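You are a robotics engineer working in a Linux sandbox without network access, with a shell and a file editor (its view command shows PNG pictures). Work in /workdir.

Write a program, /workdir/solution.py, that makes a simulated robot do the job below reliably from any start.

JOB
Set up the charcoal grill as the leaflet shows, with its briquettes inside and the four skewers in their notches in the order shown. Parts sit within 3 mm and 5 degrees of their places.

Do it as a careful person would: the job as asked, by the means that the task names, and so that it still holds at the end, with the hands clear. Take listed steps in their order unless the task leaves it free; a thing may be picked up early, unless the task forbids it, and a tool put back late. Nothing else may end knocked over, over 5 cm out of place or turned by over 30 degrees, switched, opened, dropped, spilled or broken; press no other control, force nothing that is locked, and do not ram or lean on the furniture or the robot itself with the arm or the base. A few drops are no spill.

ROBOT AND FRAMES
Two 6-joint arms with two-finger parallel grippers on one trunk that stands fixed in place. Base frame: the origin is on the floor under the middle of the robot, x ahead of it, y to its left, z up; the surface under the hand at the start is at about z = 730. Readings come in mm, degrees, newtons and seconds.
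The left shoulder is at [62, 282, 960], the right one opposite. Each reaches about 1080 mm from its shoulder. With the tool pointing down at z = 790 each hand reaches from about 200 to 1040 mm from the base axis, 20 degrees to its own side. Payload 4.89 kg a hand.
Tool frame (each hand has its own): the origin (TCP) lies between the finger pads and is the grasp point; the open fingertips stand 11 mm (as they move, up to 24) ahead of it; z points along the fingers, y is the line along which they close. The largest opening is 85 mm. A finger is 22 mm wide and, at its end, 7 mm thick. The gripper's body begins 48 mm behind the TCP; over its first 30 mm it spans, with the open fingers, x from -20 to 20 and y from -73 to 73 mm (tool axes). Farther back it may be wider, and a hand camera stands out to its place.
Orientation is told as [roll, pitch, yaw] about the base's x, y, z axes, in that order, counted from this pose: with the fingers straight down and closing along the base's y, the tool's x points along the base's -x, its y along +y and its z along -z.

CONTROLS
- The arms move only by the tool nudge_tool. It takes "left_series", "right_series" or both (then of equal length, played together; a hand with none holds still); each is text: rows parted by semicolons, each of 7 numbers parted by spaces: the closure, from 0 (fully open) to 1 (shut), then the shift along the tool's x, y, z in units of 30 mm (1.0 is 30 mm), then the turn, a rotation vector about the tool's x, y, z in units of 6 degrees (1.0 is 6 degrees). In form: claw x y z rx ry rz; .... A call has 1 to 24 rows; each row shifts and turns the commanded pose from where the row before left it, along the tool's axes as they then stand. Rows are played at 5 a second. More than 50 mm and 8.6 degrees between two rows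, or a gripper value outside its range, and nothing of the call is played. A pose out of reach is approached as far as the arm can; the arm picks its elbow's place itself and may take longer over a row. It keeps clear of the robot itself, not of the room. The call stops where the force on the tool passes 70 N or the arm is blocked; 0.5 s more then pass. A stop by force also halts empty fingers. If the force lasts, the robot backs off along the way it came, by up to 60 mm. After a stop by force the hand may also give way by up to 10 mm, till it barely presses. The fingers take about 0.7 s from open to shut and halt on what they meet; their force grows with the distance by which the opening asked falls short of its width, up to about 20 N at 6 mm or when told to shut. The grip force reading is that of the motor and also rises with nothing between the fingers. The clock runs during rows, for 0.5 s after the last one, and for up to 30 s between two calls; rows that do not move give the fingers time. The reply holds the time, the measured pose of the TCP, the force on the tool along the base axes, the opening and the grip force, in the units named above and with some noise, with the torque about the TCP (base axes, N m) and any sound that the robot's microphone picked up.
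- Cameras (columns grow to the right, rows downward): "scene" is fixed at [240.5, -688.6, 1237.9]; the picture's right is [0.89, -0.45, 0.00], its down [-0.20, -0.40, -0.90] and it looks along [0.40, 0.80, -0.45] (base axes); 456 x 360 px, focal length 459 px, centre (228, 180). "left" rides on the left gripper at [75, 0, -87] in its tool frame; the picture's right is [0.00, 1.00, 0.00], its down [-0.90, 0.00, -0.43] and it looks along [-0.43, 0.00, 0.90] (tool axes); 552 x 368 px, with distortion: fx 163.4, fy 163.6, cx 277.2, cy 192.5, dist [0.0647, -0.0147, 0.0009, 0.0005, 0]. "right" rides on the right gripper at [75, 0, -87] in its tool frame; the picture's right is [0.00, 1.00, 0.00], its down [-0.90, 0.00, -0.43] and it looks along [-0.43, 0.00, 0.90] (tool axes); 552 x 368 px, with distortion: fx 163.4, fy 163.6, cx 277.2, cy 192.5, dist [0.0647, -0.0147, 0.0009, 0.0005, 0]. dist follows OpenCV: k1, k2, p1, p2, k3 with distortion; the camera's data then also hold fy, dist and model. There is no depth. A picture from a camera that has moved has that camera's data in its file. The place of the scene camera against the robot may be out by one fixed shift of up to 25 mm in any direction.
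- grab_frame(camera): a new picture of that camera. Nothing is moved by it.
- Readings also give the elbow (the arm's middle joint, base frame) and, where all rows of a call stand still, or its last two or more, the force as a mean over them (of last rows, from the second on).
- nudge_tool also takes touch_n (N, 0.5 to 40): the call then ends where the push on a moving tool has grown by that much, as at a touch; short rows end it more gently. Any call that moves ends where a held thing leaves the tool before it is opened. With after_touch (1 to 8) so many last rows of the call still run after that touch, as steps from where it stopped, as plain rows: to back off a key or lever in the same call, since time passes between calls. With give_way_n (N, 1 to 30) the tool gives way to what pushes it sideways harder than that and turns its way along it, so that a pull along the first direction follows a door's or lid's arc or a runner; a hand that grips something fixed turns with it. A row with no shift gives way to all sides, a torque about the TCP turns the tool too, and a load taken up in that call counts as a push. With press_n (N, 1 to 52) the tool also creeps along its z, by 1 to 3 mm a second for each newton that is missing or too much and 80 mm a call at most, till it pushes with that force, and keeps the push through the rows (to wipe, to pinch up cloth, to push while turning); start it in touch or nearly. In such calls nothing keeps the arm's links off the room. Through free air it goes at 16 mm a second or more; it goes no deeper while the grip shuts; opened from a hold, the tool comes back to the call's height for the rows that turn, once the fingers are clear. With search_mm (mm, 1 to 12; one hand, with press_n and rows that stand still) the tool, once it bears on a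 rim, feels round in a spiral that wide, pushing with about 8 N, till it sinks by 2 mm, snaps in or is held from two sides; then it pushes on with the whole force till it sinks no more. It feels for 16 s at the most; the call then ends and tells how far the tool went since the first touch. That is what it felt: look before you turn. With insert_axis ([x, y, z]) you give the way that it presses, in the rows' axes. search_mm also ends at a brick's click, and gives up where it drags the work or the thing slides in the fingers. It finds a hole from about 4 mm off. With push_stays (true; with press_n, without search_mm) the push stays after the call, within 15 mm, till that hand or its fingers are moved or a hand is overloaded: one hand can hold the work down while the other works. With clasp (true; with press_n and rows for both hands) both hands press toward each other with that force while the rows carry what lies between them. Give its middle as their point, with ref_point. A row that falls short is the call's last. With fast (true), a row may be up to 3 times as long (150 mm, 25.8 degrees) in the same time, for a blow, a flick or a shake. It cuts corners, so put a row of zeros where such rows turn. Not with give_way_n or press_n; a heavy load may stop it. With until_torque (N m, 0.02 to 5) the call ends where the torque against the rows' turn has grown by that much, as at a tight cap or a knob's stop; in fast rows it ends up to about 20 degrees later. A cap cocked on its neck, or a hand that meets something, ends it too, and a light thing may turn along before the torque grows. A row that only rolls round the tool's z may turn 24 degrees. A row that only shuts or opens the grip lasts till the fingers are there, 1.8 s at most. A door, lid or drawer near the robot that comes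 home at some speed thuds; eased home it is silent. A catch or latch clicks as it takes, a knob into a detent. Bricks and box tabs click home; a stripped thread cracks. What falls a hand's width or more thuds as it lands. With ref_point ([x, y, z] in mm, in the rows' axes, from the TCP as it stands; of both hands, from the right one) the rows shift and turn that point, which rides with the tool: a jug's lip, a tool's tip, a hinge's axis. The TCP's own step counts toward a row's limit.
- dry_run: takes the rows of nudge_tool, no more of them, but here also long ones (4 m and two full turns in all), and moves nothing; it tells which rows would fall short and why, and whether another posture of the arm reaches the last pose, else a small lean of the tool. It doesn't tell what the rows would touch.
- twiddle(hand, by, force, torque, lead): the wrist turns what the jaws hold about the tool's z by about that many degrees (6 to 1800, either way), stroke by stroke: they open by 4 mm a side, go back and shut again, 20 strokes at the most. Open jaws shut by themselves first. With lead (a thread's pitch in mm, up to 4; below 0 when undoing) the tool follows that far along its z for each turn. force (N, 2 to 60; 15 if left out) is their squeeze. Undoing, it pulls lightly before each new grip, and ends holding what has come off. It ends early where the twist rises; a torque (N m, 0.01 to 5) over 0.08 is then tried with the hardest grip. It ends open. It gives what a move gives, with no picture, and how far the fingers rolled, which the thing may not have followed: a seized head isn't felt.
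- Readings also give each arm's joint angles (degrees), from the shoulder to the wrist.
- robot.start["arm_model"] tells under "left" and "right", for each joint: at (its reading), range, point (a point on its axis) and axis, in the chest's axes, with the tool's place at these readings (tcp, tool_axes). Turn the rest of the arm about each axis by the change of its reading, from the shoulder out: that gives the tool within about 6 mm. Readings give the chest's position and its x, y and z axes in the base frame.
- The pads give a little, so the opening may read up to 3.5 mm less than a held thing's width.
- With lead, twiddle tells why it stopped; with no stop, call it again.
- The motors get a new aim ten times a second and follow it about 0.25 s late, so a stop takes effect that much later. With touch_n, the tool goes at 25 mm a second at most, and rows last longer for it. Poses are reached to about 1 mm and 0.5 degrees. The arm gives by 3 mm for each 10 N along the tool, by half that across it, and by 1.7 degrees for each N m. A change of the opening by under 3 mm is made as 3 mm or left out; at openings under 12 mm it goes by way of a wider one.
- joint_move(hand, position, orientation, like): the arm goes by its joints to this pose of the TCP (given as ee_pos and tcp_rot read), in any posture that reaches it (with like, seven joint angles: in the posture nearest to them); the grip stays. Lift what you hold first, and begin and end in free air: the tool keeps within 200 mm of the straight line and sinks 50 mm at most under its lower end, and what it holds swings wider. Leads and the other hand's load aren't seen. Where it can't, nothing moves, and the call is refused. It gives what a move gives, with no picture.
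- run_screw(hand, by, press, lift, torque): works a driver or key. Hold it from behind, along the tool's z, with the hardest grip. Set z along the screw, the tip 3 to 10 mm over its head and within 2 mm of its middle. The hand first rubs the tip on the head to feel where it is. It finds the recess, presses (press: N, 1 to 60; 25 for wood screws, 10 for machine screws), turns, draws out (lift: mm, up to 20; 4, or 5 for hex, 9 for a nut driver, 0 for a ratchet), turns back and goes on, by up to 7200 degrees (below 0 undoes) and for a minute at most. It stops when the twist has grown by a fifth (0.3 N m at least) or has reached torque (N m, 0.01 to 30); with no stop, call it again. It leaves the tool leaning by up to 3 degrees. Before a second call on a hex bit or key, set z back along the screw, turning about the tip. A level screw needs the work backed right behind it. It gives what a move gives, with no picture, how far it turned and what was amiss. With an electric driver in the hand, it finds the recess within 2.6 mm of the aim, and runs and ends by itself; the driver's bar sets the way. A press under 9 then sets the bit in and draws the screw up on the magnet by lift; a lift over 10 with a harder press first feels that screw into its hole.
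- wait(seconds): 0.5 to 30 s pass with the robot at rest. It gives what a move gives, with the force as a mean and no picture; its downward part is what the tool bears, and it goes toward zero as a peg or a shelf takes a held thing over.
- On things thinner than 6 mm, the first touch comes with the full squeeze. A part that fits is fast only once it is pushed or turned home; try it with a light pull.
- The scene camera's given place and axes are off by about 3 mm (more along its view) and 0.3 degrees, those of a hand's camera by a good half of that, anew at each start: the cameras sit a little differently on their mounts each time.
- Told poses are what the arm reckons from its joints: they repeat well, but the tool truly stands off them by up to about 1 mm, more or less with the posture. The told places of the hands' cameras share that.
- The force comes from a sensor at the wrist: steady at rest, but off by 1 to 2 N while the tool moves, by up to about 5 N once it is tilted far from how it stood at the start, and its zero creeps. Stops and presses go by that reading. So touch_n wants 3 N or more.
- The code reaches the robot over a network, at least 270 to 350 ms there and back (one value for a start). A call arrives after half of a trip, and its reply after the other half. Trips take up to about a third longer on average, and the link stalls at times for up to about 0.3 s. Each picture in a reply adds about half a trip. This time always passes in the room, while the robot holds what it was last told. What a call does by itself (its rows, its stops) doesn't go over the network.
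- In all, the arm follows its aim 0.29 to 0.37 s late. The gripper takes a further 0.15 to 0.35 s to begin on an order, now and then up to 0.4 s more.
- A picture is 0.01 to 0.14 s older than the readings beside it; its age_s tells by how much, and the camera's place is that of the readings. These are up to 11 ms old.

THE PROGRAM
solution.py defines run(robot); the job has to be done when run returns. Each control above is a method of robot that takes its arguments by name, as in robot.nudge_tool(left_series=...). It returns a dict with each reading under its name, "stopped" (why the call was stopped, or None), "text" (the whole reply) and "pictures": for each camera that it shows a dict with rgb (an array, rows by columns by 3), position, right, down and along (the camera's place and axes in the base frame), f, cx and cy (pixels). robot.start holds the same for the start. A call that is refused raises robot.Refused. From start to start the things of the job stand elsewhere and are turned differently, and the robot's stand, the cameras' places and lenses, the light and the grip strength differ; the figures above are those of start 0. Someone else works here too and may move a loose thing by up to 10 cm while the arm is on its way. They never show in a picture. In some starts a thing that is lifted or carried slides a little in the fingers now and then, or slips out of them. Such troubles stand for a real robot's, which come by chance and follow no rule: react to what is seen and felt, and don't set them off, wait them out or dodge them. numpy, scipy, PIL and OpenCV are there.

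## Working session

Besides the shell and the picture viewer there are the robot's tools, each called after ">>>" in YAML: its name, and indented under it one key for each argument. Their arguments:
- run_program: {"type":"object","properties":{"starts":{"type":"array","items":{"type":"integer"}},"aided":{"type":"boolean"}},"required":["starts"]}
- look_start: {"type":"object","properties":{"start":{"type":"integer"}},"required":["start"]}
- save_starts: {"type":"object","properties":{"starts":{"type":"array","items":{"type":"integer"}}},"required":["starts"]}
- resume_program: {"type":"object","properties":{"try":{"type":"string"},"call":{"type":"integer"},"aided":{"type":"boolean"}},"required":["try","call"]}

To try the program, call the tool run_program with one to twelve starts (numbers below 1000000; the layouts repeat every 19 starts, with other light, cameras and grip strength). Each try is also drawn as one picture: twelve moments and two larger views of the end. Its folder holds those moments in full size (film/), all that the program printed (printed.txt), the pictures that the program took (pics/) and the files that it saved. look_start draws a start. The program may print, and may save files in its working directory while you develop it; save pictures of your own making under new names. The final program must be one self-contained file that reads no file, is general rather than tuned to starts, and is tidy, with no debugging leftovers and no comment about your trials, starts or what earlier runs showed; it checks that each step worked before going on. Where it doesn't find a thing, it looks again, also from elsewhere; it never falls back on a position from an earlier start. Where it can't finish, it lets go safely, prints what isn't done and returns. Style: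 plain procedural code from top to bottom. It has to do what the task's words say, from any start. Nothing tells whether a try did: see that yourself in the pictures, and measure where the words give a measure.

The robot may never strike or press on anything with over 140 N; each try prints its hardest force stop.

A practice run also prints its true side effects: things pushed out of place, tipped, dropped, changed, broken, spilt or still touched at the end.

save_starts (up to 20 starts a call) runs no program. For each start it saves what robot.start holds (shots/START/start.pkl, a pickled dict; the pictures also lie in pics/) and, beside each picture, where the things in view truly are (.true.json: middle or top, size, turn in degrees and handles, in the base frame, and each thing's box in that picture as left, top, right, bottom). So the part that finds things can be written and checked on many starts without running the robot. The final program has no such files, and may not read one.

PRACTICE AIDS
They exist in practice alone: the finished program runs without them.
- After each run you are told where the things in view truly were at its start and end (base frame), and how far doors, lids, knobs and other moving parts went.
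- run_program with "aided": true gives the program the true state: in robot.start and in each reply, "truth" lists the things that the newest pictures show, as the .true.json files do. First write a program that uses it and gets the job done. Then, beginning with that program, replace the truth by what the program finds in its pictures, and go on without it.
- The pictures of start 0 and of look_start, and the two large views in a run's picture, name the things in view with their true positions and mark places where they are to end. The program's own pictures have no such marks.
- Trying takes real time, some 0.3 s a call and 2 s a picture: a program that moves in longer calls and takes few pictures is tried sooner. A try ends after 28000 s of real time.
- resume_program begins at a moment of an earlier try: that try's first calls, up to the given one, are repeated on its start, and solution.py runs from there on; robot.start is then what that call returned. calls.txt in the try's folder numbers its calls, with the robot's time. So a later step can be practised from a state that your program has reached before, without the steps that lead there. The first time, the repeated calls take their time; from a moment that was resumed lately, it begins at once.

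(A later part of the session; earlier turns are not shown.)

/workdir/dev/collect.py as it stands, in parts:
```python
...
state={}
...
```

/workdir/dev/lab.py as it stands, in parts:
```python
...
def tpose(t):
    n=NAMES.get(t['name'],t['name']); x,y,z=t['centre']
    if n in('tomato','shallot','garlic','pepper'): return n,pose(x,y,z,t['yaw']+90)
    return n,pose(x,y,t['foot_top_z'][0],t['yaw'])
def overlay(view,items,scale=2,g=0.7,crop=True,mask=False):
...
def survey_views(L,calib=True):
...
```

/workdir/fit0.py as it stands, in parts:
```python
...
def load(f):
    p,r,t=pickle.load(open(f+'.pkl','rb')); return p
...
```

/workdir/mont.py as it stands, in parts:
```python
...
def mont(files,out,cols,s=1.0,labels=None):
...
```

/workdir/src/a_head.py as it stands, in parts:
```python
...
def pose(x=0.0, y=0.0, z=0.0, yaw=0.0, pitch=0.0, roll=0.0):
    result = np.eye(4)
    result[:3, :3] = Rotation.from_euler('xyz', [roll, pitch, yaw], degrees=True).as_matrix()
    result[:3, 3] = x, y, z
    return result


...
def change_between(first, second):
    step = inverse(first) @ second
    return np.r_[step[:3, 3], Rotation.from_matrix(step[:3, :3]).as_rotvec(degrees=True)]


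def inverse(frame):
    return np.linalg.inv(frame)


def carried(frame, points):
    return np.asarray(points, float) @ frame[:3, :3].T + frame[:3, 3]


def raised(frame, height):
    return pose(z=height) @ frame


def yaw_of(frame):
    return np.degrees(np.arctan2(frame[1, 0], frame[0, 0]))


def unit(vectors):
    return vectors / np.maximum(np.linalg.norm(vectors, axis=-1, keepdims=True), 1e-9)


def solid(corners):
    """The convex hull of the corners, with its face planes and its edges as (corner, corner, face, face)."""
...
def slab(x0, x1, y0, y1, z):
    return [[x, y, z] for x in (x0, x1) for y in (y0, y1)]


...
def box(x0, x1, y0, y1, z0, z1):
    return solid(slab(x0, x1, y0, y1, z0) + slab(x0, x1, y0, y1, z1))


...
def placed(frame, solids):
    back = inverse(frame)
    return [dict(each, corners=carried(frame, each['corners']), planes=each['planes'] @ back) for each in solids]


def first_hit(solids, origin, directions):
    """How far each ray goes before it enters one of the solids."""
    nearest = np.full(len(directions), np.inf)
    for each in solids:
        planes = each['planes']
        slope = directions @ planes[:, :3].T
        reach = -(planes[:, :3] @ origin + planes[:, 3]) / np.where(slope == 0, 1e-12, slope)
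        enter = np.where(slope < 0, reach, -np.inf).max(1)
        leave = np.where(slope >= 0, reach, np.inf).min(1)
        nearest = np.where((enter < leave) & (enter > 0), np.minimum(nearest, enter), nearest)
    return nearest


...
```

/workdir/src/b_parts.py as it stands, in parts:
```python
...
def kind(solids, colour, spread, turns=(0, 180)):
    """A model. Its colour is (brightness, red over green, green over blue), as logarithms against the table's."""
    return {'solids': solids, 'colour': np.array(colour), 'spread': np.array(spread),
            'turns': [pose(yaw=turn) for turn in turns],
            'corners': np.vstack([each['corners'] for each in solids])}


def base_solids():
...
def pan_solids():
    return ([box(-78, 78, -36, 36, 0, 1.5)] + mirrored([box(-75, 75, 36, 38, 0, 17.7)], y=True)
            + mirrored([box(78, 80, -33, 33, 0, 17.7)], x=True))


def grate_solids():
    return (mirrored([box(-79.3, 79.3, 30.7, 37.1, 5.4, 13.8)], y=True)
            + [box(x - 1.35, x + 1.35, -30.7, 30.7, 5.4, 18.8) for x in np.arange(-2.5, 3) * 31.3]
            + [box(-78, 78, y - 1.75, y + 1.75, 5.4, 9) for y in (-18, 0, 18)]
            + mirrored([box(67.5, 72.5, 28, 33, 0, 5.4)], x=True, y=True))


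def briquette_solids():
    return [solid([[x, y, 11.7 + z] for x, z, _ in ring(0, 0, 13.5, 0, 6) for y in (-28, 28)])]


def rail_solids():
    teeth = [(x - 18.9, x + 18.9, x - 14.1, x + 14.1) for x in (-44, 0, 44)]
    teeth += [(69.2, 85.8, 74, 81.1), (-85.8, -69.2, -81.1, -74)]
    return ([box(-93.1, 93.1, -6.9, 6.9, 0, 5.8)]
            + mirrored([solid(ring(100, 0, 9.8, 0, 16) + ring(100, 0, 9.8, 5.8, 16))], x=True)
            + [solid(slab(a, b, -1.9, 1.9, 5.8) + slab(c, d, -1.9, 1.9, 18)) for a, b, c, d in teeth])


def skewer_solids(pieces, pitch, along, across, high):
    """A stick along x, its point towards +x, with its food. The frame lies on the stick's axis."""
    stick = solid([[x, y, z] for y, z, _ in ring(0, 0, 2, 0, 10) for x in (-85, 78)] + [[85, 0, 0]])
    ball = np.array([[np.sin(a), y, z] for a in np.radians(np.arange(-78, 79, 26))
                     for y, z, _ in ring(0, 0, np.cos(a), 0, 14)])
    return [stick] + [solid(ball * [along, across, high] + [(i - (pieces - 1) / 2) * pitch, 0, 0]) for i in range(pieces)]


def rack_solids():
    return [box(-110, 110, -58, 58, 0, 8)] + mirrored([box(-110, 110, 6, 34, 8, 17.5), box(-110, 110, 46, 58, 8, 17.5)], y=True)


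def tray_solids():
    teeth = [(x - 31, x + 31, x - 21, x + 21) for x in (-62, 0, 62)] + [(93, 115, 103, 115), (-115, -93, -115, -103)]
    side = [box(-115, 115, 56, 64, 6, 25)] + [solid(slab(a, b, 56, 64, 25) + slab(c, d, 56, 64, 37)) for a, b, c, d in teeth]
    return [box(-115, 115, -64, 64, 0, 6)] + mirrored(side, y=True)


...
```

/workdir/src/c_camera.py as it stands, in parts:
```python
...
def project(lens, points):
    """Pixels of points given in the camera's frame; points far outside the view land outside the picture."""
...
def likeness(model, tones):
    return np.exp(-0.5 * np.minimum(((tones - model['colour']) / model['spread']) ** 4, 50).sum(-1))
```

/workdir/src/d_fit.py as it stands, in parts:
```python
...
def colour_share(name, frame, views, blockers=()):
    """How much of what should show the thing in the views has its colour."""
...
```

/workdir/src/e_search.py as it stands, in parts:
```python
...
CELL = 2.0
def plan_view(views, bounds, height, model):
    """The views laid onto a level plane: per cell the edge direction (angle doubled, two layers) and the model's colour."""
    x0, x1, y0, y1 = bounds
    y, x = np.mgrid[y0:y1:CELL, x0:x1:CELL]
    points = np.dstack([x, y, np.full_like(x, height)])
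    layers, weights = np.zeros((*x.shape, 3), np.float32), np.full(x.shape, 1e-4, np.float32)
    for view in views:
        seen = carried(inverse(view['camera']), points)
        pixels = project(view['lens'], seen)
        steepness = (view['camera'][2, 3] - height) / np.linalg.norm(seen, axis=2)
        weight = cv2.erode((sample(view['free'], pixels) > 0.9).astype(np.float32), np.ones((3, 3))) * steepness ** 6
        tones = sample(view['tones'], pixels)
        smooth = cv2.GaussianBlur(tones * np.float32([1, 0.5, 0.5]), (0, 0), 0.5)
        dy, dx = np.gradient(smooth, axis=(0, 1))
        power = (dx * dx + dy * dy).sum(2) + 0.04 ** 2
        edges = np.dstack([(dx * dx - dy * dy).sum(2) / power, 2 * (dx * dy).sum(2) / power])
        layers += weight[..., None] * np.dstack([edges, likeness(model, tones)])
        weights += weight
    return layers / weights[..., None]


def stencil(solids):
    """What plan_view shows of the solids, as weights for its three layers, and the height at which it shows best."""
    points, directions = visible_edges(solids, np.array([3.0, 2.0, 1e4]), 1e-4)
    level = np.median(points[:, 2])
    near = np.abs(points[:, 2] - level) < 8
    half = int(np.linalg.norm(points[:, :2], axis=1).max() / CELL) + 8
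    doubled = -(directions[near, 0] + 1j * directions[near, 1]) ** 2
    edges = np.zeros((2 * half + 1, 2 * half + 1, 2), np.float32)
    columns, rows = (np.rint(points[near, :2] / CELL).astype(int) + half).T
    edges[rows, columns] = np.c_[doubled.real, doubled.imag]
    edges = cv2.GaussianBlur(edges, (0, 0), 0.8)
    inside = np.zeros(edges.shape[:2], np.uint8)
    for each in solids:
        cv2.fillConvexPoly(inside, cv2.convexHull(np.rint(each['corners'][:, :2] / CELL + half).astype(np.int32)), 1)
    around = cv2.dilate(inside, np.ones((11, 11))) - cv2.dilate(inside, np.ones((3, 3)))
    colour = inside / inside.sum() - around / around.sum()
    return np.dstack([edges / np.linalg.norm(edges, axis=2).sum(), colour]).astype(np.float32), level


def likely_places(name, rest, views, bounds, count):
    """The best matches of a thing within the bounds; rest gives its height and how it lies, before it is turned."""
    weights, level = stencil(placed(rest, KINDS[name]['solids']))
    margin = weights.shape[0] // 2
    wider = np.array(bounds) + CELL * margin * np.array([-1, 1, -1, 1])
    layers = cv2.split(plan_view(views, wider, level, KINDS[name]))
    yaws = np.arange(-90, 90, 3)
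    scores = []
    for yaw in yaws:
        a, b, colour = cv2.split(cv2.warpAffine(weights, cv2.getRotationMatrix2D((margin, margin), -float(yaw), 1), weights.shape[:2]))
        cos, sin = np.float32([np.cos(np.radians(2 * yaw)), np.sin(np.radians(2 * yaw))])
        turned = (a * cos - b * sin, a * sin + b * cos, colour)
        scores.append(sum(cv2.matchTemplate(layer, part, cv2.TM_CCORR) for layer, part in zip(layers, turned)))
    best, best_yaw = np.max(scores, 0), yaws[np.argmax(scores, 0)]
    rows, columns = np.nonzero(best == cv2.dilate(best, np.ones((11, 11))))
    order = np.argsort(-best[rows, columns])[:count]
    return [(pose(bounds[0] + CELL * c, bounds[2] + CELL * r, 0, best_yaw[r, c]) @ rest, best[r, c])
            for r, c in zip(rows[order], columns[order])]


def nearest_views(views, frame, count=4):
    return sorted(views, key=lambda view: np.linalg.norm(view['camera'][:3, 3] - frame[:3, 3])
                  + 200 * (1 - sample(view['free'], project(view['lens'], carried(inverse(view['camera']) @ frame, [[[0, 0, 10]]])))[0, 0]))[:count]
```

```bash
cd /workdir && cat > dev/cache.py <<'E'
from dev.lab import *
def all_truth(d):
    T=[tpose(t) for t in d['truth']]; T=[(n,p) for n,p in T if n not in('garlic','pepper')]
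    g=lambda n:[p for m,p in T if m==n]
    to,sh=g('tomato')[0],g('shallot')[0]; mid=to.copy(); mid[:3,3]=(to[:3,3]+sh[:3,3])/2
    T+=[('pepper',mid),('garlic',mid@pose(y=-124)),('tray',pose(z=-28)@mid@pose(y=-31,yaw=90))]
    lw=min(g('long wall'),key=lambda p:p[0,3]); T.append(('rack',raised(lw,-8)))
    return T
def blockers_of(T,skip): return [s for k,(n,p) in enumerate(T) if k!=skip for s in placed(p,KINDS[n]['solids'])]
E
cat > t.py <<'E'
from dev.cache import *
S={n:[] for n in KINDS}; M={n:[] for n in KINDS}
for L in range(0,19):
    d=survey_views(L); V=[v for v in d['views'] if v['tag']=='survey']; T=all_truth(d)
    for k,(n,f) in enumerate(T):
        bl=[s for j,(m,p) in enumerate(T) if j!=k and np.linalg.norm(p[:3,3]-f[:3,3])<130 and m!='base' for s in placed(p,KINDS[m]['solids'])]
        for view in nearest_views(V,f,2):
            model=KINDS[n]; to_model = inverse(f) @ view['camera']
            eye, rays = to_model[:3, 3], view['rays'] @ to_model[:3, :3].T
            widest = (unit(model['corners'] - eye) @ unit(-eye)).min()
            near = (rays @ unit(-eye) > widest) & (view['free'][::2, ::2] > 0.9)
            depth = first_hit(model['solids'][1:] if n in('tomato','shallot','garlic','pepper') else model['solids'], eye, rays[near]); hit = np.isfinite(depth)
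            shown = depth[hit] < first_hit(placed(inverse(f), bl), eye, rays[near][hit])
            x=view['tones'][::2, ::2][near][hit][shown]
            if len(x)>5: S[n].append(x); M[n].append(np.median(x,0))
for n in KINDS:
    x=np.vstack(S[n]); m=np.array(M[n]); print(n,'px 10/50/90',*np.percentile(x,[10,50,90],axis=0).T,'| medians min/max',*np.percentile(m,[0,100],axis=0).T)
E
time python t.py
```

```text
base px 10/50/90 [-1.58 -0.81 -0.52] [-0.02  0.    0.02] [-0.07 -0.05 -0.02] | medians min/max [-1.   -0.56] [-0.02  0.01] [-0.07 -0.04]
pan px 10/50/90 [-0.45 -0.05  0.3 ] [-0.03 -0.01  0.  ] [-0.04 -0.02 -0.01] | medians min/max [-0.27  0.44] [-0.03 -0.  ] [-0.05 -0.01]
grate px 10/50/90 [-1.25 -0.76 -0.51] [0.   0.03 0.05] [-0.01  0.01  0.03] | medians min/max [-0.92 -0.68] [0.01 0.04] [-0.    0.03]
briquette px 10/50/90 [-1.37 -1.05 -0.86] [-0.01  0.01  0.03] [-0.03 -0.01  0.02] | medians min/max [-1.43 -0.63] [-0.01  0.03] [-0.02  0.02]
short wall px 10/50/90 [-1.01 -0.54 -0.25] [0.47 0.53 0.56] [0.29 0.34 0.37] | medians min/max [-0.8 -0.2] [0.52 0.56] [0.31 0.37]
long wall px 10/50/90 [-1.48 -0.85 -0.28] [0.44 0.52 0.56] [0.22 0.3  0.35] | medians min/max [-1.26 -0.34] [0.49 0.54] [0.26 0.35]
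rail px 10/50/90 [-0.48 -0.11  0.4 ] [-0.01  0.    0.02] [-0.04 -0.02  0.01] | medians min/max [-0.6   0.43] [-0.01  0.03] [-0.03  0.02]
tomato px 10/50/90 [-0.91 -0.52 -0.13] [0.64 0.97 1.11] [0.27 0.47 0.68] | medians min/max [-0.81 -0.3 ] [0.9  1.03] [0.38 0.54]
shallot px 10/50/90 [-0.65 -0.3   0.03] [0.34 0.5  0.59] [-0.25 -0.18  0.06] | medians min/max [-0.62 -0.1 ] [0.47 0.52] [-0.2  -0.16]
garlic px 10/50/90 [-0.34  0.19  0.52] [0.06 0.09 0.16] [0.09 0.13 0.23] | medians min/max [-0.28  0.48] [0.07 0.12] [0.11 0.18]
pepper px 10/50/90 [-0.92 -0.5  -0.12] [-0.44 -0.35 -0.14] [0.53 0.8  0.97] | medians min/max [-0.92 -0.24] [-0.39 -0.28] [0.66 0.88]
rack px 10/50/90 [-1.41 -0.79 -0.29] [0.19 0.28 0.38] [0.15 0.3  0.38] | medians min/max [-1.26 -0.45] [0.23 0.33] [0.2  0.37]
tray px 10/50/90 [-0.81 -0.4   0.08] [0.15 0.2  0.26] [0.28 0.4  0.54] | medians min/max [-0.82 -0.08] [0.17 0.23] [0.3  0.47]
real	1m9.765s
user	2m15.820s
sys	0m1.116s
```

```bash
cd /workdir && python - <<'E'
s=open('src/b_parts.py').read()
i=s.index("GREY = ")
s=s[:i]+'''DARK, METAL = ((-1.05, 0.01, -0.02), (0.6, 0.1, 0.1)), ((0, 0, -0.02), (9, 0.08, 0.08))
CLAY = ((-0.7, 0.52, 0.32), (0.9, 0.1, 0.13))
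KINDS = {
    'base': kind(base_solids(), *DARK),
    'pan': kind(pan_solids(), *METAL),
    'grate': kind(grate_solids(), *DARK),
    'briquette': kind(briquette_solids(), (-1.2, 0.01, 0), (0.55, 0.1, 0.1)),
    'short wall': kind([box(-41.5, 41.5, -5, 5, 0, 70)], *CLAY),
    'long wall': kind([box(-91.5, 91.5, -5, 5, 0, 70)], *CLAY),
    'rail': kind(rail_solids(), *METAL),
    'tomato': kind(skewer_solids(3, 25.7, 12.9, 14.6, 14.6), (-0.5, 0.95, 0.47), (0.7, 0.28, 0.3), turns=(0,)),
    'shallot': kind(skewer_solids(3, 26, 12.8, 12.6, 12.4), (-0.3, 0.5, -0.18), (0.7, 0.15, 0.18), turns=(0,)),
    'garlic': kind(skewer_solids(5, 15, 7.7, 7.8, 7.8), (0.2, 0.1, 0.14), (0.55, 0.06, 0.09), turns=(0,)),
    'pepper': kind(skewer_solids(6, 12.4, 6.1, 15.6, 6.6), (-0.5, -0.35, 0.8), (0.7, 0.2, 0.3), turns=(0,)),
    'rack': kind(rack_solids(), (-0.8, 0.28, 0.3), (0.8, 0.1, 0.14)),
    'tray': kind(tray_solids(), (-0.4, 0.2, 0.4), (0.7, 0.07, 0.16)),
}

'''
open('src/b_parts.py','w').write(s)
s=open('src/a_head.py').read()
s=s.replace('''    for each in solids:
        planes = each['planes']
        slope = directions @ planes[:, :3].T
''','''    for each in solids:
        planes, towards = each['planes'], unit(each['corners'] - origin)
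        middle = unit(towards.sum(0))
        cone = (towards @ middle).min()
        near = np.flatnonzero(directions @ middle >= (cone if cone > 0 else -1))
        slope = directions[near] @ planes[:, :3].T
''').replace('''        nearest = np.where((enter < leave) & (enter > 0), np.minimum(nearest, enter), nearest)
''','''        nearest[near] = np.minimum(nearest[near], np.where((enter < leave) & (enter > 0), enter, np.inf))
''').replace("How far each ray goes","How far each ray, given by a unit vector, goes")
open('src/a_head.py','w').write(s)
E
cat > t.py <<'E'
from dev.cache import *
ims=[];ims2=[]
for L in range(19):
    d=survey_views(L,False); V=[v for v in d['views'] if v['tag'] in('edge','start')]
    P=plan_view(V,(200,760,-200,900),730,KINDS['pan']); ys=np.arange(-200,900,2); xs=np.arange(200,760,2)
    e=P[...,0]
    fx=np.percentile(e[(ys>-150)&(ys<500)],30,axis=0); F=xs[fx.argmax()]
    o=np.argsort(-fx); o=[i for i in o if fx[i]==fx[max(0,i-4):i+5].max()][:3]
    wy=np.percentile(-e[:,(xs>F+20)],30,axis=1); wy[ys<450]=0
    o2=np.argsort(-wy); o2=[i for i in o2 if wy[i]==wy[max(0,i-4):i+5].max()][:3]
    print(L,d['F'],d['W'],xs[o],fx[o],ys[o2],wy[o2])
    ims.append(np.clip(128+127*e,0,255).astype(np.uint8).T[::-1,::-1].copy())
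    if L<8:
        V=[v for v in d['views'] if v['tag']=='survey']; ims2+=[overlay(V[k],[],1,1.0)[:,:] for k in (3,9)]
mont(ims[:9],'tmp/a.png',3); mont(ims2[:6],'tmp/b.png',3)
E
time python t.py
```

```text
0 379 595 [378 342 492] [0.62 0.12 0.02] [594 562 294] [0.68 0.02 0.  ]
1 329 595 [326 666 698] [0.65 0.06 0.05] [596 568 294] [0.61 0.04 0.  ]
2 379 645 [378 344 646] [0.88 0.08 0.02] [ 646 -140 -138] [0.77 0.   0.  ]
3 479 645 [530 582 398] [0.38 0.07 0.07] [640 502 626] [0.49 0.2  0.1 ]
4 379 595 [380 698 342] [0.66 0.05 0.02] [596 562 496] [0.59 0.02 0.  ]
5 429 595 [428 360 400] [0.71 0.28 0.09] [594 564 276] [0.71 0.01 0.  ]
6 479 645 [480 378 618] [0.75 0.21 0.12] [638 502 324] [0.48 0.19 0.  ]
7 429 595 [430 356 714] [0.75 0.46 0.01] [594 558 294] [0.59 0.03 0.  ]
8 329 595 [330 448 602] [0.59 0.09 0.03] [594 562 294] [0.62 0.03 0.  ]
9 329 645 [330 432 606] [0.83 0.14 0.08] [652 608 512] [0.49 0.03 0.  ]
10 429 595 [428 358 374] [0.68 0.08 0.04] [596 492 334] [0.55 0.   0.  ]
11 329 645 [328 620 696] [0.79 0.26 0.02] [646 318 434] [0.56 0.   0.  ]
12 329 695 [328 742 710] [0.8  0.15 0.09] [694 530 324] [0.71 0.01 0.  ]
13 429 595 [428 360 200] [0.81 0.41 0.  ] [596 522 332] [0.51 0.   0.  ]
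14 329 645 [332 724 614] [0.7  0.13 0.11] [642 256 372] [0.63 0.   0.  ]
15 429 795 [428 514 356] [0.91 0.31 0.3 ] [792 764 646] [0.54 0.01 0.  ]
16 479 595 [478 372 448] [0.59 0.2  0.11] [596 294 314] [0.54 0.   0.  ]
17 479 595 [480 378 440] [0.54 0.24 0.1 ] [596 584 294] [0.63 0.11 0.  ]
18 479 695 [478 372 416] [0.71 0.15 0.11] [702 636 548] [0.41 0.   0.  ]
real	0m29.153s
user	0m52.680s
sys	0m0.519s
```

View /workdir/tmp/a.png

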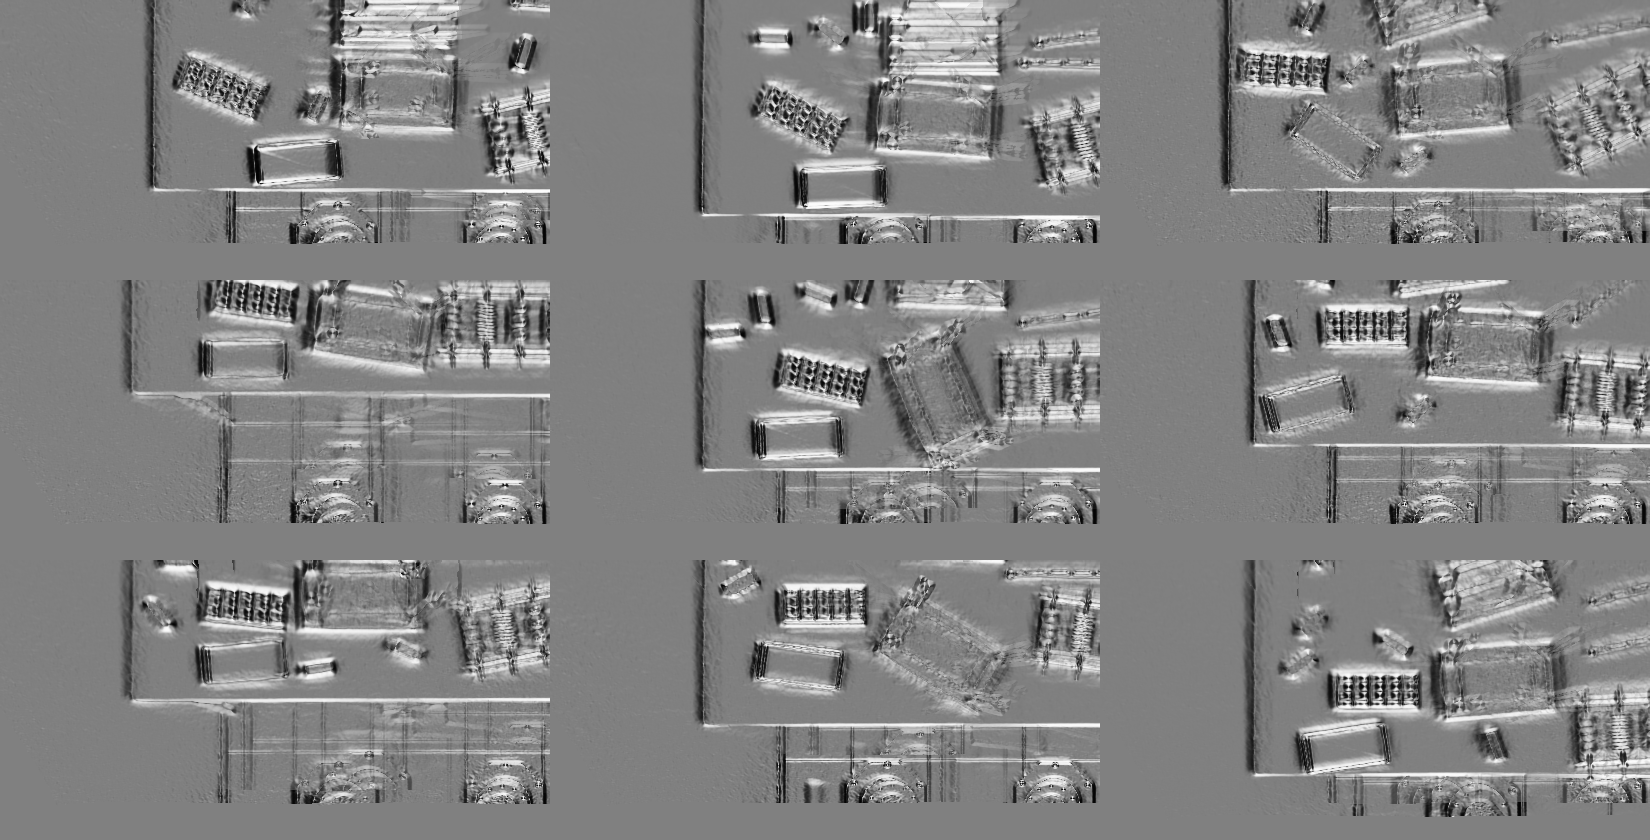

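View /workdir/tmp/b.png

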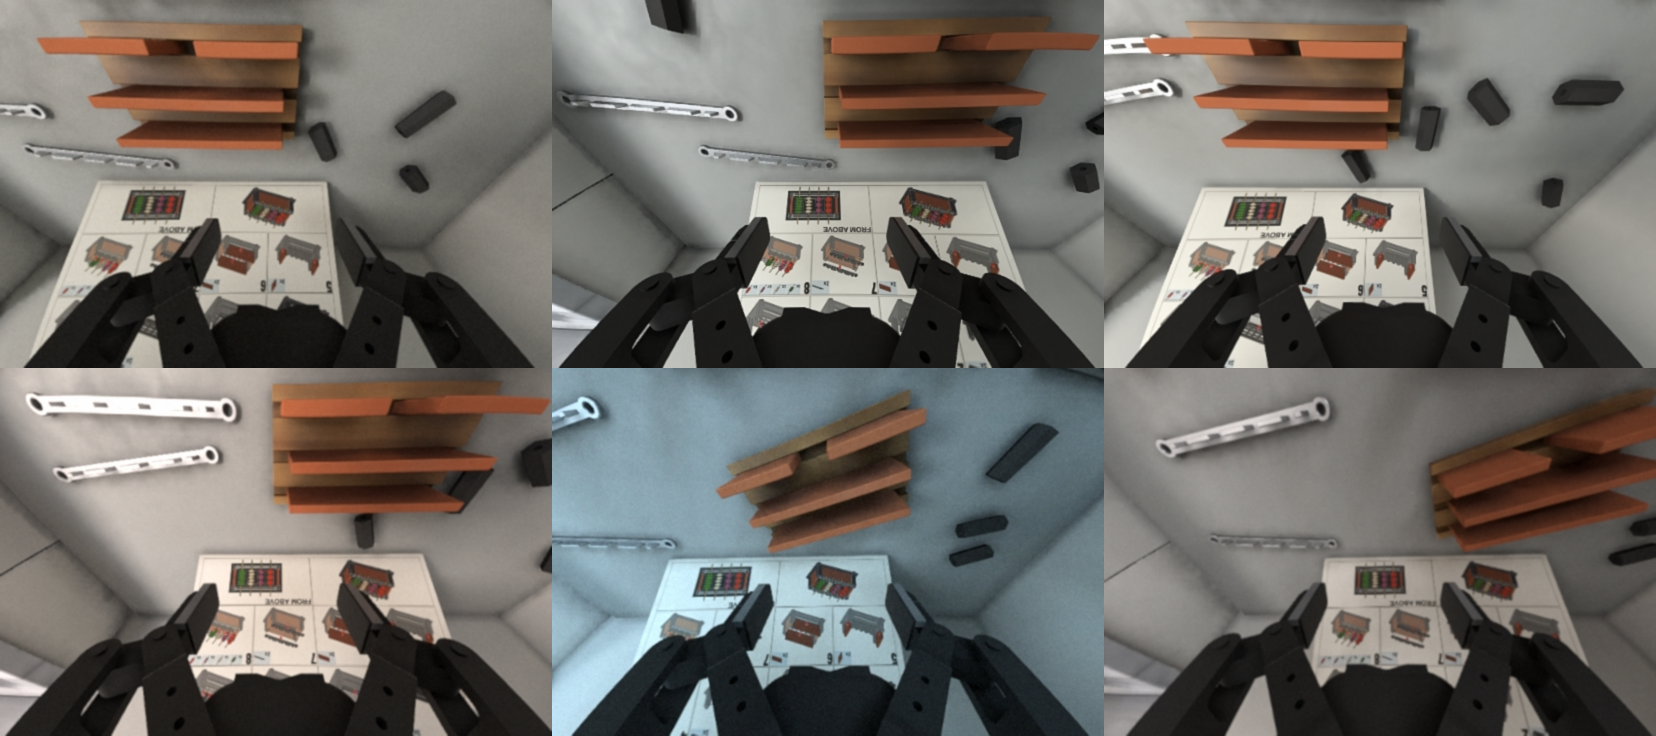

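```bash
cd /workdir && python - <<'E'
s=open('src/b_parts.py').read()
s=s.replace("""(0.7, 0.07, 0.16)),
}
""","""(0.7, 0.07, 0.16)),
    'leaflet': kind([solid(slab(0, 20, -210, 210, 1) + slab(20, 21, -210, 210, 35))], (0.35, 0.02, 0.05), (0.3, 0.08, 0.08)),
}
SKEWERS = ('tomato', 'shallot', 'garlic', 'pepper')
HOLDER = {'short wall': 'rack', 'long wall': 'rack', **{name: 'tray' for name in SKEWERS}}
HEIGHT_IN = {'rack': 8.0, 'tray': 28.0, None: 0.0}
COUNTS = {'leaflet': 1, 'base': 1, 'long wall': 2, 'short wall': 2, 'rack': 1, **{name: 1 for name in SKEWERS}, 'tray': 1,
          'grate': 1, 'briquette': 5, 'pan': 1, 'rail': 2}
""")
open('src/b_parts.py','w').write(s)
s=open('src/e_search.py').read()
s=s.replace("np.array([3.0, 2.0, 1e4])","np.array([0, 0, 1e4])").replace("level = np.median(points[:, 2])","level = np.percentile(points[:, 2], 40)")
s=s.replace('''    inside = np.zeros(edges.shape[:2], np.uint8)
    for each in solids:
        cv2.fillConvexPoly(inside, cv2.convexHull(np.rint(each['corners'][:, :2] / CELL + half).astype(np.int32)), 1)
''','''    inside = footprint(solids, (-half * CELL, -half * CELL), edges.shape[:2])
''').replace('''def stencil(solids):''','''def footprint(solids, origin, shape):
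    cells = np.zeros(shape, np.uint8)
    for each in solids:
        cv2.fillConvexPoly(cells, cv2.convexHull(np.rint((each['corners'][:, :2] - origin) / CELL).astype(np.int32)), 1)
    return cells


def stencil(solids):''').replace("def likely_places(name, rest, views, bounds, count):","def likely_places(name, rest, views, bounds, taken, count):").replace('''    layers = cv2.split(plan_view(views, wider, level, KINDS[name]))
''','''    layers = plan_view(views, wider, level, KINDS[name])
    front, back, right, left = state['table']
    layers[footprint([box(front + 8, back, right + 14, left - 14, 0, 1)], wider[::2], layers.shape[:2]) == 0] = 0
    layers[cv2.dilate(footprint(taken, wider[::2], layers.shape[:2]), np.ones((5, 5))) > 0] = 0
    layers = cv2.split(layers)
''')
s+='''
def solids_of(things):
    return [each for thing in things for each in placed(thing['pose'], KINDS[thing['name']]['solids'])]


def neighbours(things, frame, distance=260):
    return [thing for thing in things if np.linalg.norm(thing['pose'][:2, 3] - frame[:2, 3]) < distance]


def candidates(name, views, bounds, others, count):
    rest = pose(z=TABLE + HEIGHT_IN[HOLDER.get(name)])
    taken = solids_of(thing for thing in others if HOLDER.get(name) != thing['name'] and HOLDER.get(thing['name']) != name)
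    results = []
    for guess, match in likely_places(name, rest, views, bounds, taken, count):
        near, blockers = nearest_views(views, guess), solids_of(neighbours(others, guess))
        frame, found = fit(name, guess, near, [5, 5, 1, 0.3, 0.3, 4], blockers)
        results.append((frame, match, found, colour_share(name, frame, near, blockers)))
    return results

'''
open('src/e_search.py','w').write(s)
E
cat > t.py <<'E'
from dev.cache import *
cv2.setNumThreads(1)
OUT=[]
for L in map(int,sys.argv[2:]):
    d=survey_views(L); F,W=d['F']+(50 if L==3 else 0),d['W']; V=[v for v in d['views'] if v['tag']=='survey']; T=all_truth(d)
    state['table']=(F,F+714,W-968,W); things=[]
    for n,k in COUNTS.items():
        C=candidates(n,V,(F+20,F+620,W-950,W-20),things,k+2); C.sort(key=lambda c:-(c[1]+c[2]+c[3]))
        for j,(g,sc,q,c) in enumerate(C):
            e=[change_between(p@S,g) for m,p in T if m==n for S in (np.eye(4),pose(yaw=180))]
            e=min(e,key=lambda e:np.abs(e).sum()) if e else np.zeros(6)+99*(j>0)
            OUT.append((L,n,j<k,np.abs(e).max()<8,sc,q,c,e,g))
            if j<k: things.append(dict(name=n,pose=g))
pickle.dump(OUT,open(sys.argv[1],'wb'))
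E
cat > t2.py <<'E'
from dev.cache import *
O=pickle.load(open('tmp/o1.pkl','rb'))+pickle.load(open('tmp/o2.pkl','rb'))
for n in COUNTS:
    t=np.array([o[4:7] for o in O if o[1]==n and o[3]]); f=np.array([o[4:7] for o in O if o[1]==n and not o[3]]); e=np.array([o[7] for o in O if o[1]==n and o[3]])
    print('%-10s'%n,'wrong',[o[0] for o in O if o[1]==n and o[2] and not o[3]],'true min',t.min(0),'%.2f'%t.sum(1).min(),'false max',f.max(0),'%.2f'%f.sum(1).max(),'err',e.mean(0)[[0,1,2,5]],e.std(0)[[0,1,2,5]])
print([(o[0],*np.round(o[8][:3,3]).astype(int).tolist(),round(yaw_of(o[8]),1).item()) for o in sorted(O,key=lambda o:o[0]) if o[1]=='leaflet' and o[2]])
E
export OMP_NUM_THREADS=1 OPENBLAS_NUM_THREADS=1; time (python t.py tmp/o1.pkl 0 2 4 6 8 10 12 14 16 18 & python t.py tmp/o2.pkl 1 3 5 7 9 11 13 15 17; wait); python t2.py
```

```text
leaflet    wrong [] true min [0.85 0.52 0.5 ] 2.03 false max [0.88 0.58 0.83] 1.95 err [0. 0. 0. 0.] [0. 0. 0. 0.]
base       wrong [] true min [0.92 0.64 0.79] 2.41 false max [0.87 0.44 0.79] 2.00 err [ 0.03 -0.05 -0.6  -0.04] [0.52 1.17 0.33 0.34]
long wall  wrong [0, 10, 12, 16, 18, 7, 9, 11, 13] true min [1.01 0.37 0.68] 2.27 false max [1.3  0.82 0.84] 2.69 err [-0.04 -0.07 -1.7   0.21] [0.74 1.59 0.8  0.89]
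short wall wrong [0, 0, 2, 8, 12, 12, 16, 16, 18, 18, 7, 7, 9, 9, 11, 11, 13, 13] true min [0.99 0.64 0.77] 2.54 false max [1.29 0.86 0.85] 2.91 err [ 0.26 -0.26 -1.38  0.06] [0.77 0.77 0.42 0.36]
rack       wrong [] true min [0.63 0.58 0.53] 1.85 false max [0.8  0.67 0.64] 1.87 err [-0.04 -0.24 -0.94  0.08] [0.56 1.43 0.38 0.32]
tomato     wrong [] true min [1.   0.73 0.61] 2.38 false max [0.61 0.72 0.56] 1.83 err [-1.23 -0.28 -0.77 -0.07] [0.48 0.44 0.35 0.27]
shallot    wrong [] true min [0.97 0.72 0.61] 2.40 false max [0.63 0.72 0.58] 1.85 err [-1.81 -0.29 -0.5  -0.07] [0.58 0.56 0.43 0.28]
garlic     wrong [] true min [0.86 0.75 0.44] 2.15 false max [0.83 0.76 0.59] 2.03 err [-0.99 -1.43 -1.15 -0.11] [0.88 0.42 0.52 0.3 ]
pepper     wrong [] true min [0.93 0.57 0.51] 2.05 false max [0.35 0.5  0.09] 0.87 err [-0.46 -0.38 -0.26 -0.05] [2.83 0.47 0.49 0.27]
tray       wrong [] true min [0.83 0.52 0.62] 2.01 false max [0.78 0.66 0.73] 2.14 err [ 0.32  0.05 -0.18  0.05] [3.73 1.23 0.29 0.26]
grate      wrong [] true min [0.54 0.67 0.72] 2.09 false max [0.53 0.78 0.9 ] 2.15 err [-0.41 -0.19  0.1   0.03] [0.83 1.27 0.28 0.32]
briquette  wrong [] true min [1.02 0.78 0.68] 2.70 false max [0.79 0.61 0.71] 1.84 err [-0.62 -0.22 -0.89 -0.08] [0.67 0.92 0.49 0.38]
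pan        wrong [2, 10, 12, 14, 16, 18, 3, 7, 9, 11, 15, 17] true min [0.63 0.7  0.98] 2.39 false max [0.88 0.43 1.  ] 2.13 err [-0.14 -1.67 -0.19  0.03] [1.26 0.8  0.32 0.39]
real	4m25.538s
user	8m16.515s
sys	0m4.329s
Traceback (most recent call last):
  File "/workdir/t2.py", line 5, in <module>
    print('%-10s'%n,'wrong',[o[0] for o in O if o[1]==n and o[2] and not o[3]],'true min',t.min(0),'%.2f'%t.sum(1).min(),'false max',f.max(0),'%.2f'%f.sum(1).max(),'err',e.mean(0)[[0,1,2,5]],e.std(0)[[0,1,2,5]])
                                                                                          ~~~~~^^^
ValueError: zero-size array to reduction operation minimum which has no identity
```

```bash
cd /workdir && cat > t3.py <<'E'
from dev.cache import *
O=pickle.load(open('tmp/o1.pkl','rb'))+pickle.load(open('tmp/o2.pkl','rb'))
ims=[]
for L in (7,12):
    d=survey_views(L); F,W=d['F']+(50 if L==3 else 0),d['W']; V=[v for v in d['views'] if v['tag']=='survey']; T=all_truth(d)
    for n in ('long wall','pan','rail'):
        w,lv=stencil(placed(pose(z=738 if 'wall' in n else 730),KINDS[n]['solids'])); print(n,lv,[(np.round(o[8][:2,3]),round(yaw_of(o[8])),np.round(o[4:7],2)) for o in O if o[0]==L and o[1]==n],[p[:2,3] for m,p in T if m==n])
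        P=plan_view(V,(F,F+620,W-968,W),lv,KINDS[n]); P[:w.shape[0],:w.shape[1]]=w/np.abs(w).max((0,1))
        ims.append(np.clip(128+127*P,0,255).astype(np.uint8).transpose(1,0,2)[::-1,::-1].copy())
mont(ims,'tmp/a.png',3,1.2)
E
python t3.py
```

```text
long wall 808.0 [(array([861.,  93.]), 87, array([1.16, 0.75, 0.81])), (array([781., 107.]), -93, array([0.94, 0.78, 0.8 ])), (array([780.,  88.]), -93, array([0.94, 0.77, 0.8 ])), (array([810.,  96.]), 87, array([1.05, 0.57, 0.66]))] [array([821.,  95.]), array([861.,  93.])]
pan 747.7 [(array([513., 542.]), 0, array([0.7 , 0.19, 0.99])), (array([471., 500.]), -90, array([0.64, 0.19, 1.  ])), (array([473., 170.]), 60, array([0.67, 0.19, 0.96]))] [array([547., 395.])]
rail 735.8 [(array([712., 362.]), -90, array([0.62, 0.46, 0.99])), (array([500., 146.]), 58, array([0.72, 0.36, 1.  ])), (array([639.,  75.]), 59, array([0.6 , 0.43, 0.99])), (array([919., 579.]), 0, array([0.58, 0.36, 0.99]))] [array([ 731., -125.]), array([ 819., -161.])]
long wall 808.0 [(array([674., 210.]), -90, array([1.35, 0.85, 0.88])), (array([634., 219.]), -90, array([1.05, 0.8 , 0.84])), (array([634., 200.]), -90, array([1.03, 0.8 , 0.84])), (array([704., 210.]), -90, array([1.26, 0.48, 0.65]))] [array([675., 210.]), array([715., 210.])]
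pan 747.7 [(array([655., 359.]), 1, array([0.73, 0.43, 0.93])), (array([783., 222.]), -90, array([0.7 , 0.42, 0.91])), (array([413., 643.]), 0, array([0.72, 0.18, 1.  ]))] [array([411., 433.])]
rail 735.8 [(array([827., 312.]), -90, array([0.69, 0.5 , 0.99])), (array([827., 260.]), -90, array([0.68, 0.49, 0.99])), (array([827., 283.]), -90, array([0.68, 0.48, 0.99])), (array([448., 200.]), 87, array([0.73, 0.33, 1.  ]))] [array([803.,  61.]), array([723., -36.])]/workdir/t3.py:8: RuntimeWarning: invalid value encountered in divide
  P=plan_view(V,(F,F+620,W-968,W),lv,KINDS[n]); P[:w.shape[0],:w.shape[1]]=w/np.abs(w).max((0,1))
/workdir/t3.py:9: RuntimeWarning: invalid value encountered in cast
  ims.append(np.clip(128+127*P,0,255).astype(np.uint8).transpose(1,0,2)[::-1,::-1].copy())
```

View /workdir/tmp/a.png

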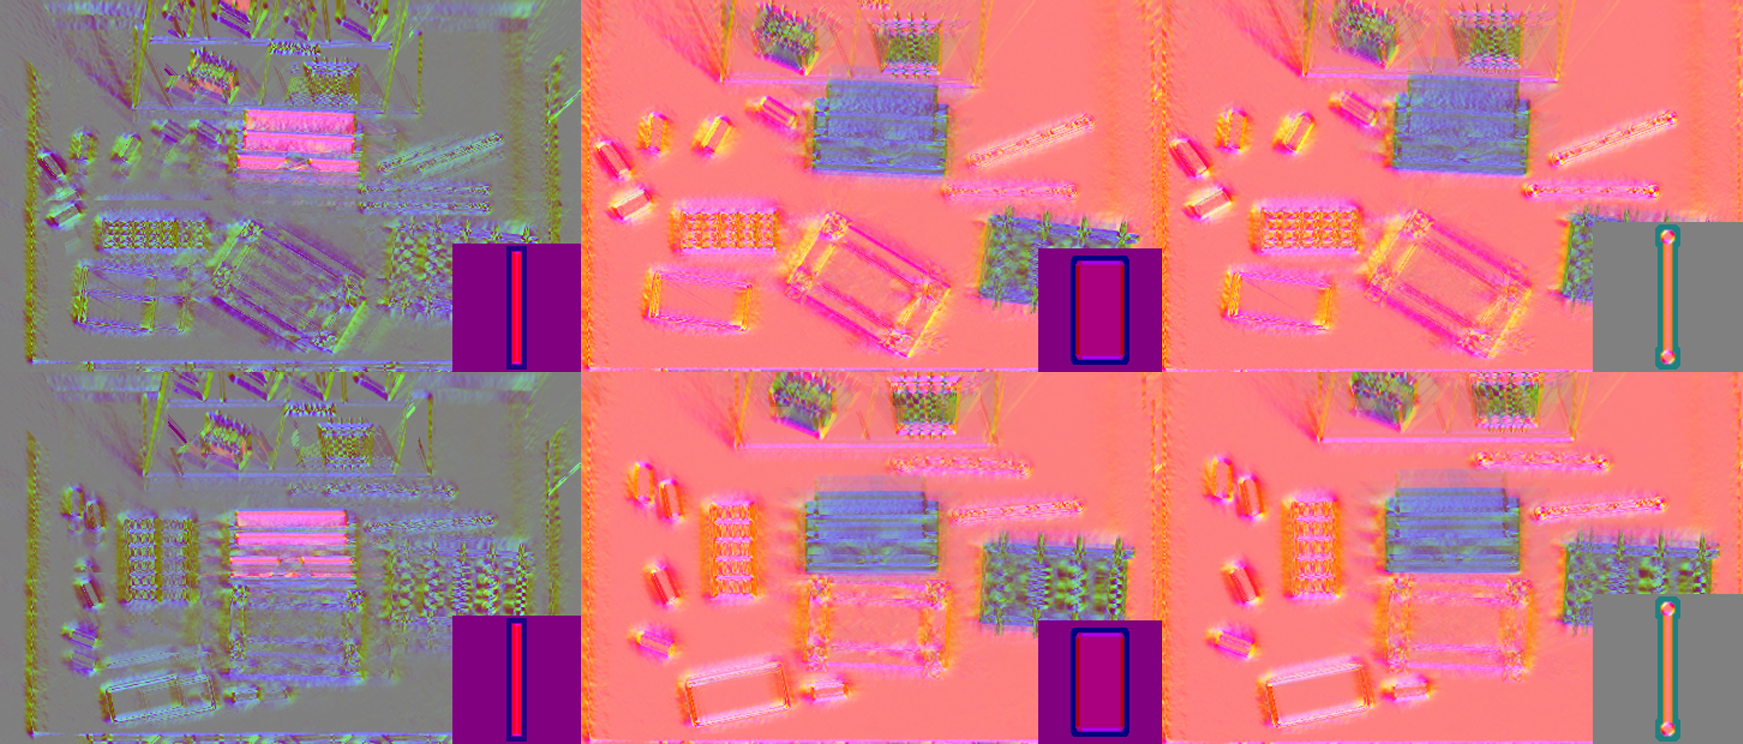

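```bash
cd /workdir && python - <<'E'
s=open('src/b_parts.py').read()
s=s.replace("""SKEWERS = (""","""WALL_SLOTS = [('short wall', pose(-60, -40, 8)), ('short wall', pose(60, -40, 8)),
              ('long wall', pose(0, 0, 8)), ('long wall', pose(0, 40, 8))]
KINDS['full rack'] = kind(rack_solids() + [placed(slot, KINDS[name]['solids'])[0] for name, slot in WALL_SLOTS],
                          (-0.7, 0.42, 0.31), (0.9, 0.18, 0.13))
SKEWERS = (""").replace("'base': 1, 'long wall': 2, 'short wall': 2, 'rack': 1, **{name: 1 for name in SKEWERS}, 'tray': 1,","'base': 1, **{name: 1 for name in SKEWERS}, 'tray': 1, 'full rack': 1,")
open('src/b_parts.py','w').write(s)
s=open('src/e_search.py').read()
s=s.replace("0.04 ** 2","0.06 ** 2").replace("np.dstack([edges, likeness(model, tones)])","np.dstack([edges, np.maximum(likeness(model, tones) - likeness(model, np.zeros(3)), 0)])")
s=s.replace('''        frame, found = fit(name, guess, near, [5, 5, 1, 0.3, 0.3, 4], blockers)
''','''        turns = KINDS[name]['turns'] if name == 'full rack' else [np.eye(4)]
        frame, found = max((fit(name, guess @ turn, near, [6, 6, 1, 0.3, 0.3, 4], blockers) for turn in turns), key=lambda r: r[1])
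''')
open('src/e_search.py','w').write(s)
s=open('dev/cache.py').read()
s=s.replace("T.append(('rack',raised(lw,-8)))","T.append(('full rack',raised(lw,-8)))")
open('dev/cache.py','w').write(s)
s=open('t.py').read()
s=s.replace("for S in (np.eye(4),pose(yaw=180))]","for S in (np.eye(4),pose(yaw=180))[:1 if n=='full rack' else 2]]")
open('t.py','w').write(s)
E
export OMP_NUM_THREADS=1 OPENBLAS_NUM_THREADS=1; time (python t.py tmp/o1.pkl 0 2 4 6 8 10 12 14 16 18 & python t.py tmp/o2.pkl 1 3 5 7 9 11 13 15 17; wait); python t2.py
```

```text
leaflet    wrong [] true min [0.62 0.52 0.5 ] 1.77 false max [0.65 0.56 0.61] 1.81 err [0. 0. 0. 0.] [0. 0. 0. 0.]
base       wrong [] true min [0.85 0.64 0.79] 2.33 false max [0.82 0.47 0.79] 1.98 err [ 0.04 -0.05 -0.6  -0.04] [0.52 1.17 0.33 0.35]
tomato     wrong [] true min [0.96 0.75 0.61] 2.35 false max [0.59 0.72 0.56] 1.84 err [-1.25 -0.27 -0.77 -0.07] [0.47 0.43 0.37 0.28]
shallot    wrong [] true min [0.92 0.74 0.61] 2.35 false max [0.61 0.71 0.58] 1.82 err [-1.84 -0.25 -0.56 -0.03] [0.58 0.61 0.38 0.39]
garlic     wrong [] true min [0.82 0.76 0.44] 2.11 false max [0.81 0.76 0.59] 2.03 err [-0.98 -1.43 -1.15 -0.11] [0.87 0.42 0.52 0.3 ]
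pepper     wrong [] true min [0.91 0.58 0.51] 2.01 false max [0.32 0.54 0.09] 0.88 err [-0.64 -0.39 -0.23 -0.03] [2.4  0.46 0.51 0.27]
tray       wrong [] true min [0.77 0.52 0.62] 1.96 false max [0.75 0.67 0.73] 2.10 err [-0.16  0.05 -0.14  0.06] [4.01 1.23 0.28 0.26]
full rack  wrong [] true min [0.87 0.7  0.69] 2.31 false max [0.89 0.59 0.72] 2.09 err [ 0.2  -0.98 -1.51  0.06] [0.52 0.43 0.32 0.3 ]
grate      wrong [] true min [0.51 0.66 0.72] 2.07 false max [0.51 0.78 0.9 ] 2.12 err [-0.41 -0.19  0.1   0.03] [0.83 1.27 0.28 0.33]
briquette  wrong [] true min [0.99 0.78 0.68] 2.65 false max [0.73 0.68 0.71] 1.74 err [-0.61 -0.22 -0.89 -0.06] [0.67 0.92 0.49 0.39]
pan        wrong [] true min [0.48 0.56 0.96] 2.04 false max [0.38 0.57 0.99] 1.93 err [-0.31 -0.9  -0.38  0.09] [1.07 1.27 0.54 0.34]
rail       wrong [0, 2, 4, 12, 16, 3, 5, 9, 11, 15, 15] true min [0.29 0.68 0.98] 2.03 false max [0.37 0.74 1.  ] 2.03 err [ 0.03 -0.57 -0.84 -0.07] [0.85 1.07 0.48 0.31]
[(0, 872, 80, 730, 0.2), (1, 837, 64, 731, 0.1), (2, 889, 149, 731, 1.3), (3, 1031, 166, 730, -1.9), (4, 862, 181, 731, -0.3), (5, 939, 23, 731, 0.3), (6, 971, 144, 732, 0.0), (7, 922, 145, 731, -1.6), (8, 815, 108, 730, 0.2), (9, 833, 132, 731, -2.0), (10, 944, 176, 730, 0.5), (11, 815, 187, 731, -1.8), (12, 838, 219, 732, 0.2), (13, 931, 75, 731, 2.5), (14, 827, 167, 732, 1.9), (15, 926, 355, 732, 1.2), (16, 979, 230, 731, 1.1), (17, 966, 152, 732, -1.0), (18, 980, 238, 731, -0.5)]
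real	4m10.125s
user	7m39.375s
sys	0m3.596s
```

```bash
cd /workdir && cat > t3.py <<'E'
from dev.cache import *
O=pickle.load(open('tmp/o1.pkl','rb'))+pickle.load(open('tmp/o2.pkl','rb'))
ims=[]
for L in (0,2,4,15,9,3):
    d=survey_views(L); F,W=d['F']+(50 if L==3 else 0),d['W']; V=[v for v in d['views'] if v['tag']=='survey']; T=all_truth(d); n='rail'
    print(L,[(np.round(o[8][:2,3]),round(yaw_of(o[8])),np.round(o[4:7],2)) for o in O if o[0]==L and o[1]==n],[p[:2,3] for m,p in T if m==n])
    f=max([p for m,p in T if m==n],key=lambda p:p[0,3]); vs=nearest_views(V,f); g,q=fit(n,f,vs,[6,6,1,.3,.3,4]); print('   ',q,change_between(f,g))
    a=overlay(vs[0],[(n,g)],4); q=project(vs[0]['lens'],carried(inverse(vs[0]['camera'])@g,KINDS[n]['corners'])); lo=np.maximum(q.min(0)*4-20,0).astype(int)
    b=overlay(vs[0],[],4)[lo[1]:lo[1]+a.shape[0],lo[0]:lo[0]+a.shape[1]]; ims+=[a[:250],b[:250]]
mont(ims,'tmp/a.png',2,1)
E
python t3.py
```

```text
0 [(array([ 746., -231.]), 86, array([0.41, 0.9 , 1.  ])), (array([793., 129.]), -89, array([0.35, 0.49, 0.86])), (array([794., 112.]), -90, array([0.37, 0.55, 0.77])), (array([794.,  97.]), -90, array([0.34, 0.45, 0.79]))] [array([823., -93.]), array([ 748., -230.])]
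    0.857451403887689 [ 0.4  -1.36 -0.44 -0.04 -0.04  0.36]
2 [(array([ 698., -112.]), -79, array([0.34, 0.81, 1.  ])), (array([ 710., -126.]), -79, array([0.25, 0.49, 0.99])), (array([820., 283.]), -72, array([0.26, 0.45, 0.95])), (array([825., 266.]), -72, array([0.26, 0.41, 0.95]))] [array([ 699., -111.]), array([ 854., -139.])]
    0.8122362869198312 [ 0.27  1.5  -0.05 -0.01 -0.05  0.22]
4 [(array([ 684., -146.]), -83, array([0.35, 0.78, 0.99])), (array([495., 196.]), 23, array([0.28, 0.36, 0.98])), (array([837.,  94.]), 87, array([0.32, 0.46, 0.74])), (array([837., 111.]), 87, array([0.27, 0.29, 0.84]))] [array([ 685., -146.]), array([ 836., -169.])]
    0.7550200803212851 [ 0.5  -0.91 -0.78 -0.02 -0.03  0.62]
15 [(array([999., 560.]), 0, array([0.29, 0.34, 0.59])), (array([1035.,  546.]), -6, array([0.27, 0.4 , 0.36])), (array([1018.,  562.]), -6, array([0.29, 0.29, 0.41])), (array([1049.,  559.]), -6, array([0.29, 0.36, 0.32]))] [array([846.,  -5.]), array([869., 176.])]
    0.7185741088180112 [-1.07  2.32 -0.64 -0.    0.06 -0.83]
9 [(array([ 674., -176.]), -87, array([0.34, 0.77, 0.99])), (array([779., 159.]), -80, array([0.26, 0.56, 0.79])), (array([783., 140.]), -82, array([0.29, 0.49, 0.75])), (array([786., 121.]), -81, array([0.25, 0.34, 0.78]))] [array([ 738., -167.]), array([ 675., -175.])]
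    0.7874015748031497 [ 0.74 -1.21 -1.1  -0.    0.05  0.04]
3 [(array([ 818., -124.]), 77, array([0.37, 0.83, 1.  ])), (array([ 815., -139.]), 77, array([0.29, 0.67, 1.  ])), (array([916., 212.]), -91, array([0.25, 0.46, 0.85])), (array([1144.,  106.]), -91, array([0.25, 0.35, 0.77]))] [array([ 819., -123.]), array([ 974., -144.])]
    0.7331887201735358 [-0.43 -2.85 -0.49  0.    0.01 -0.44]
```

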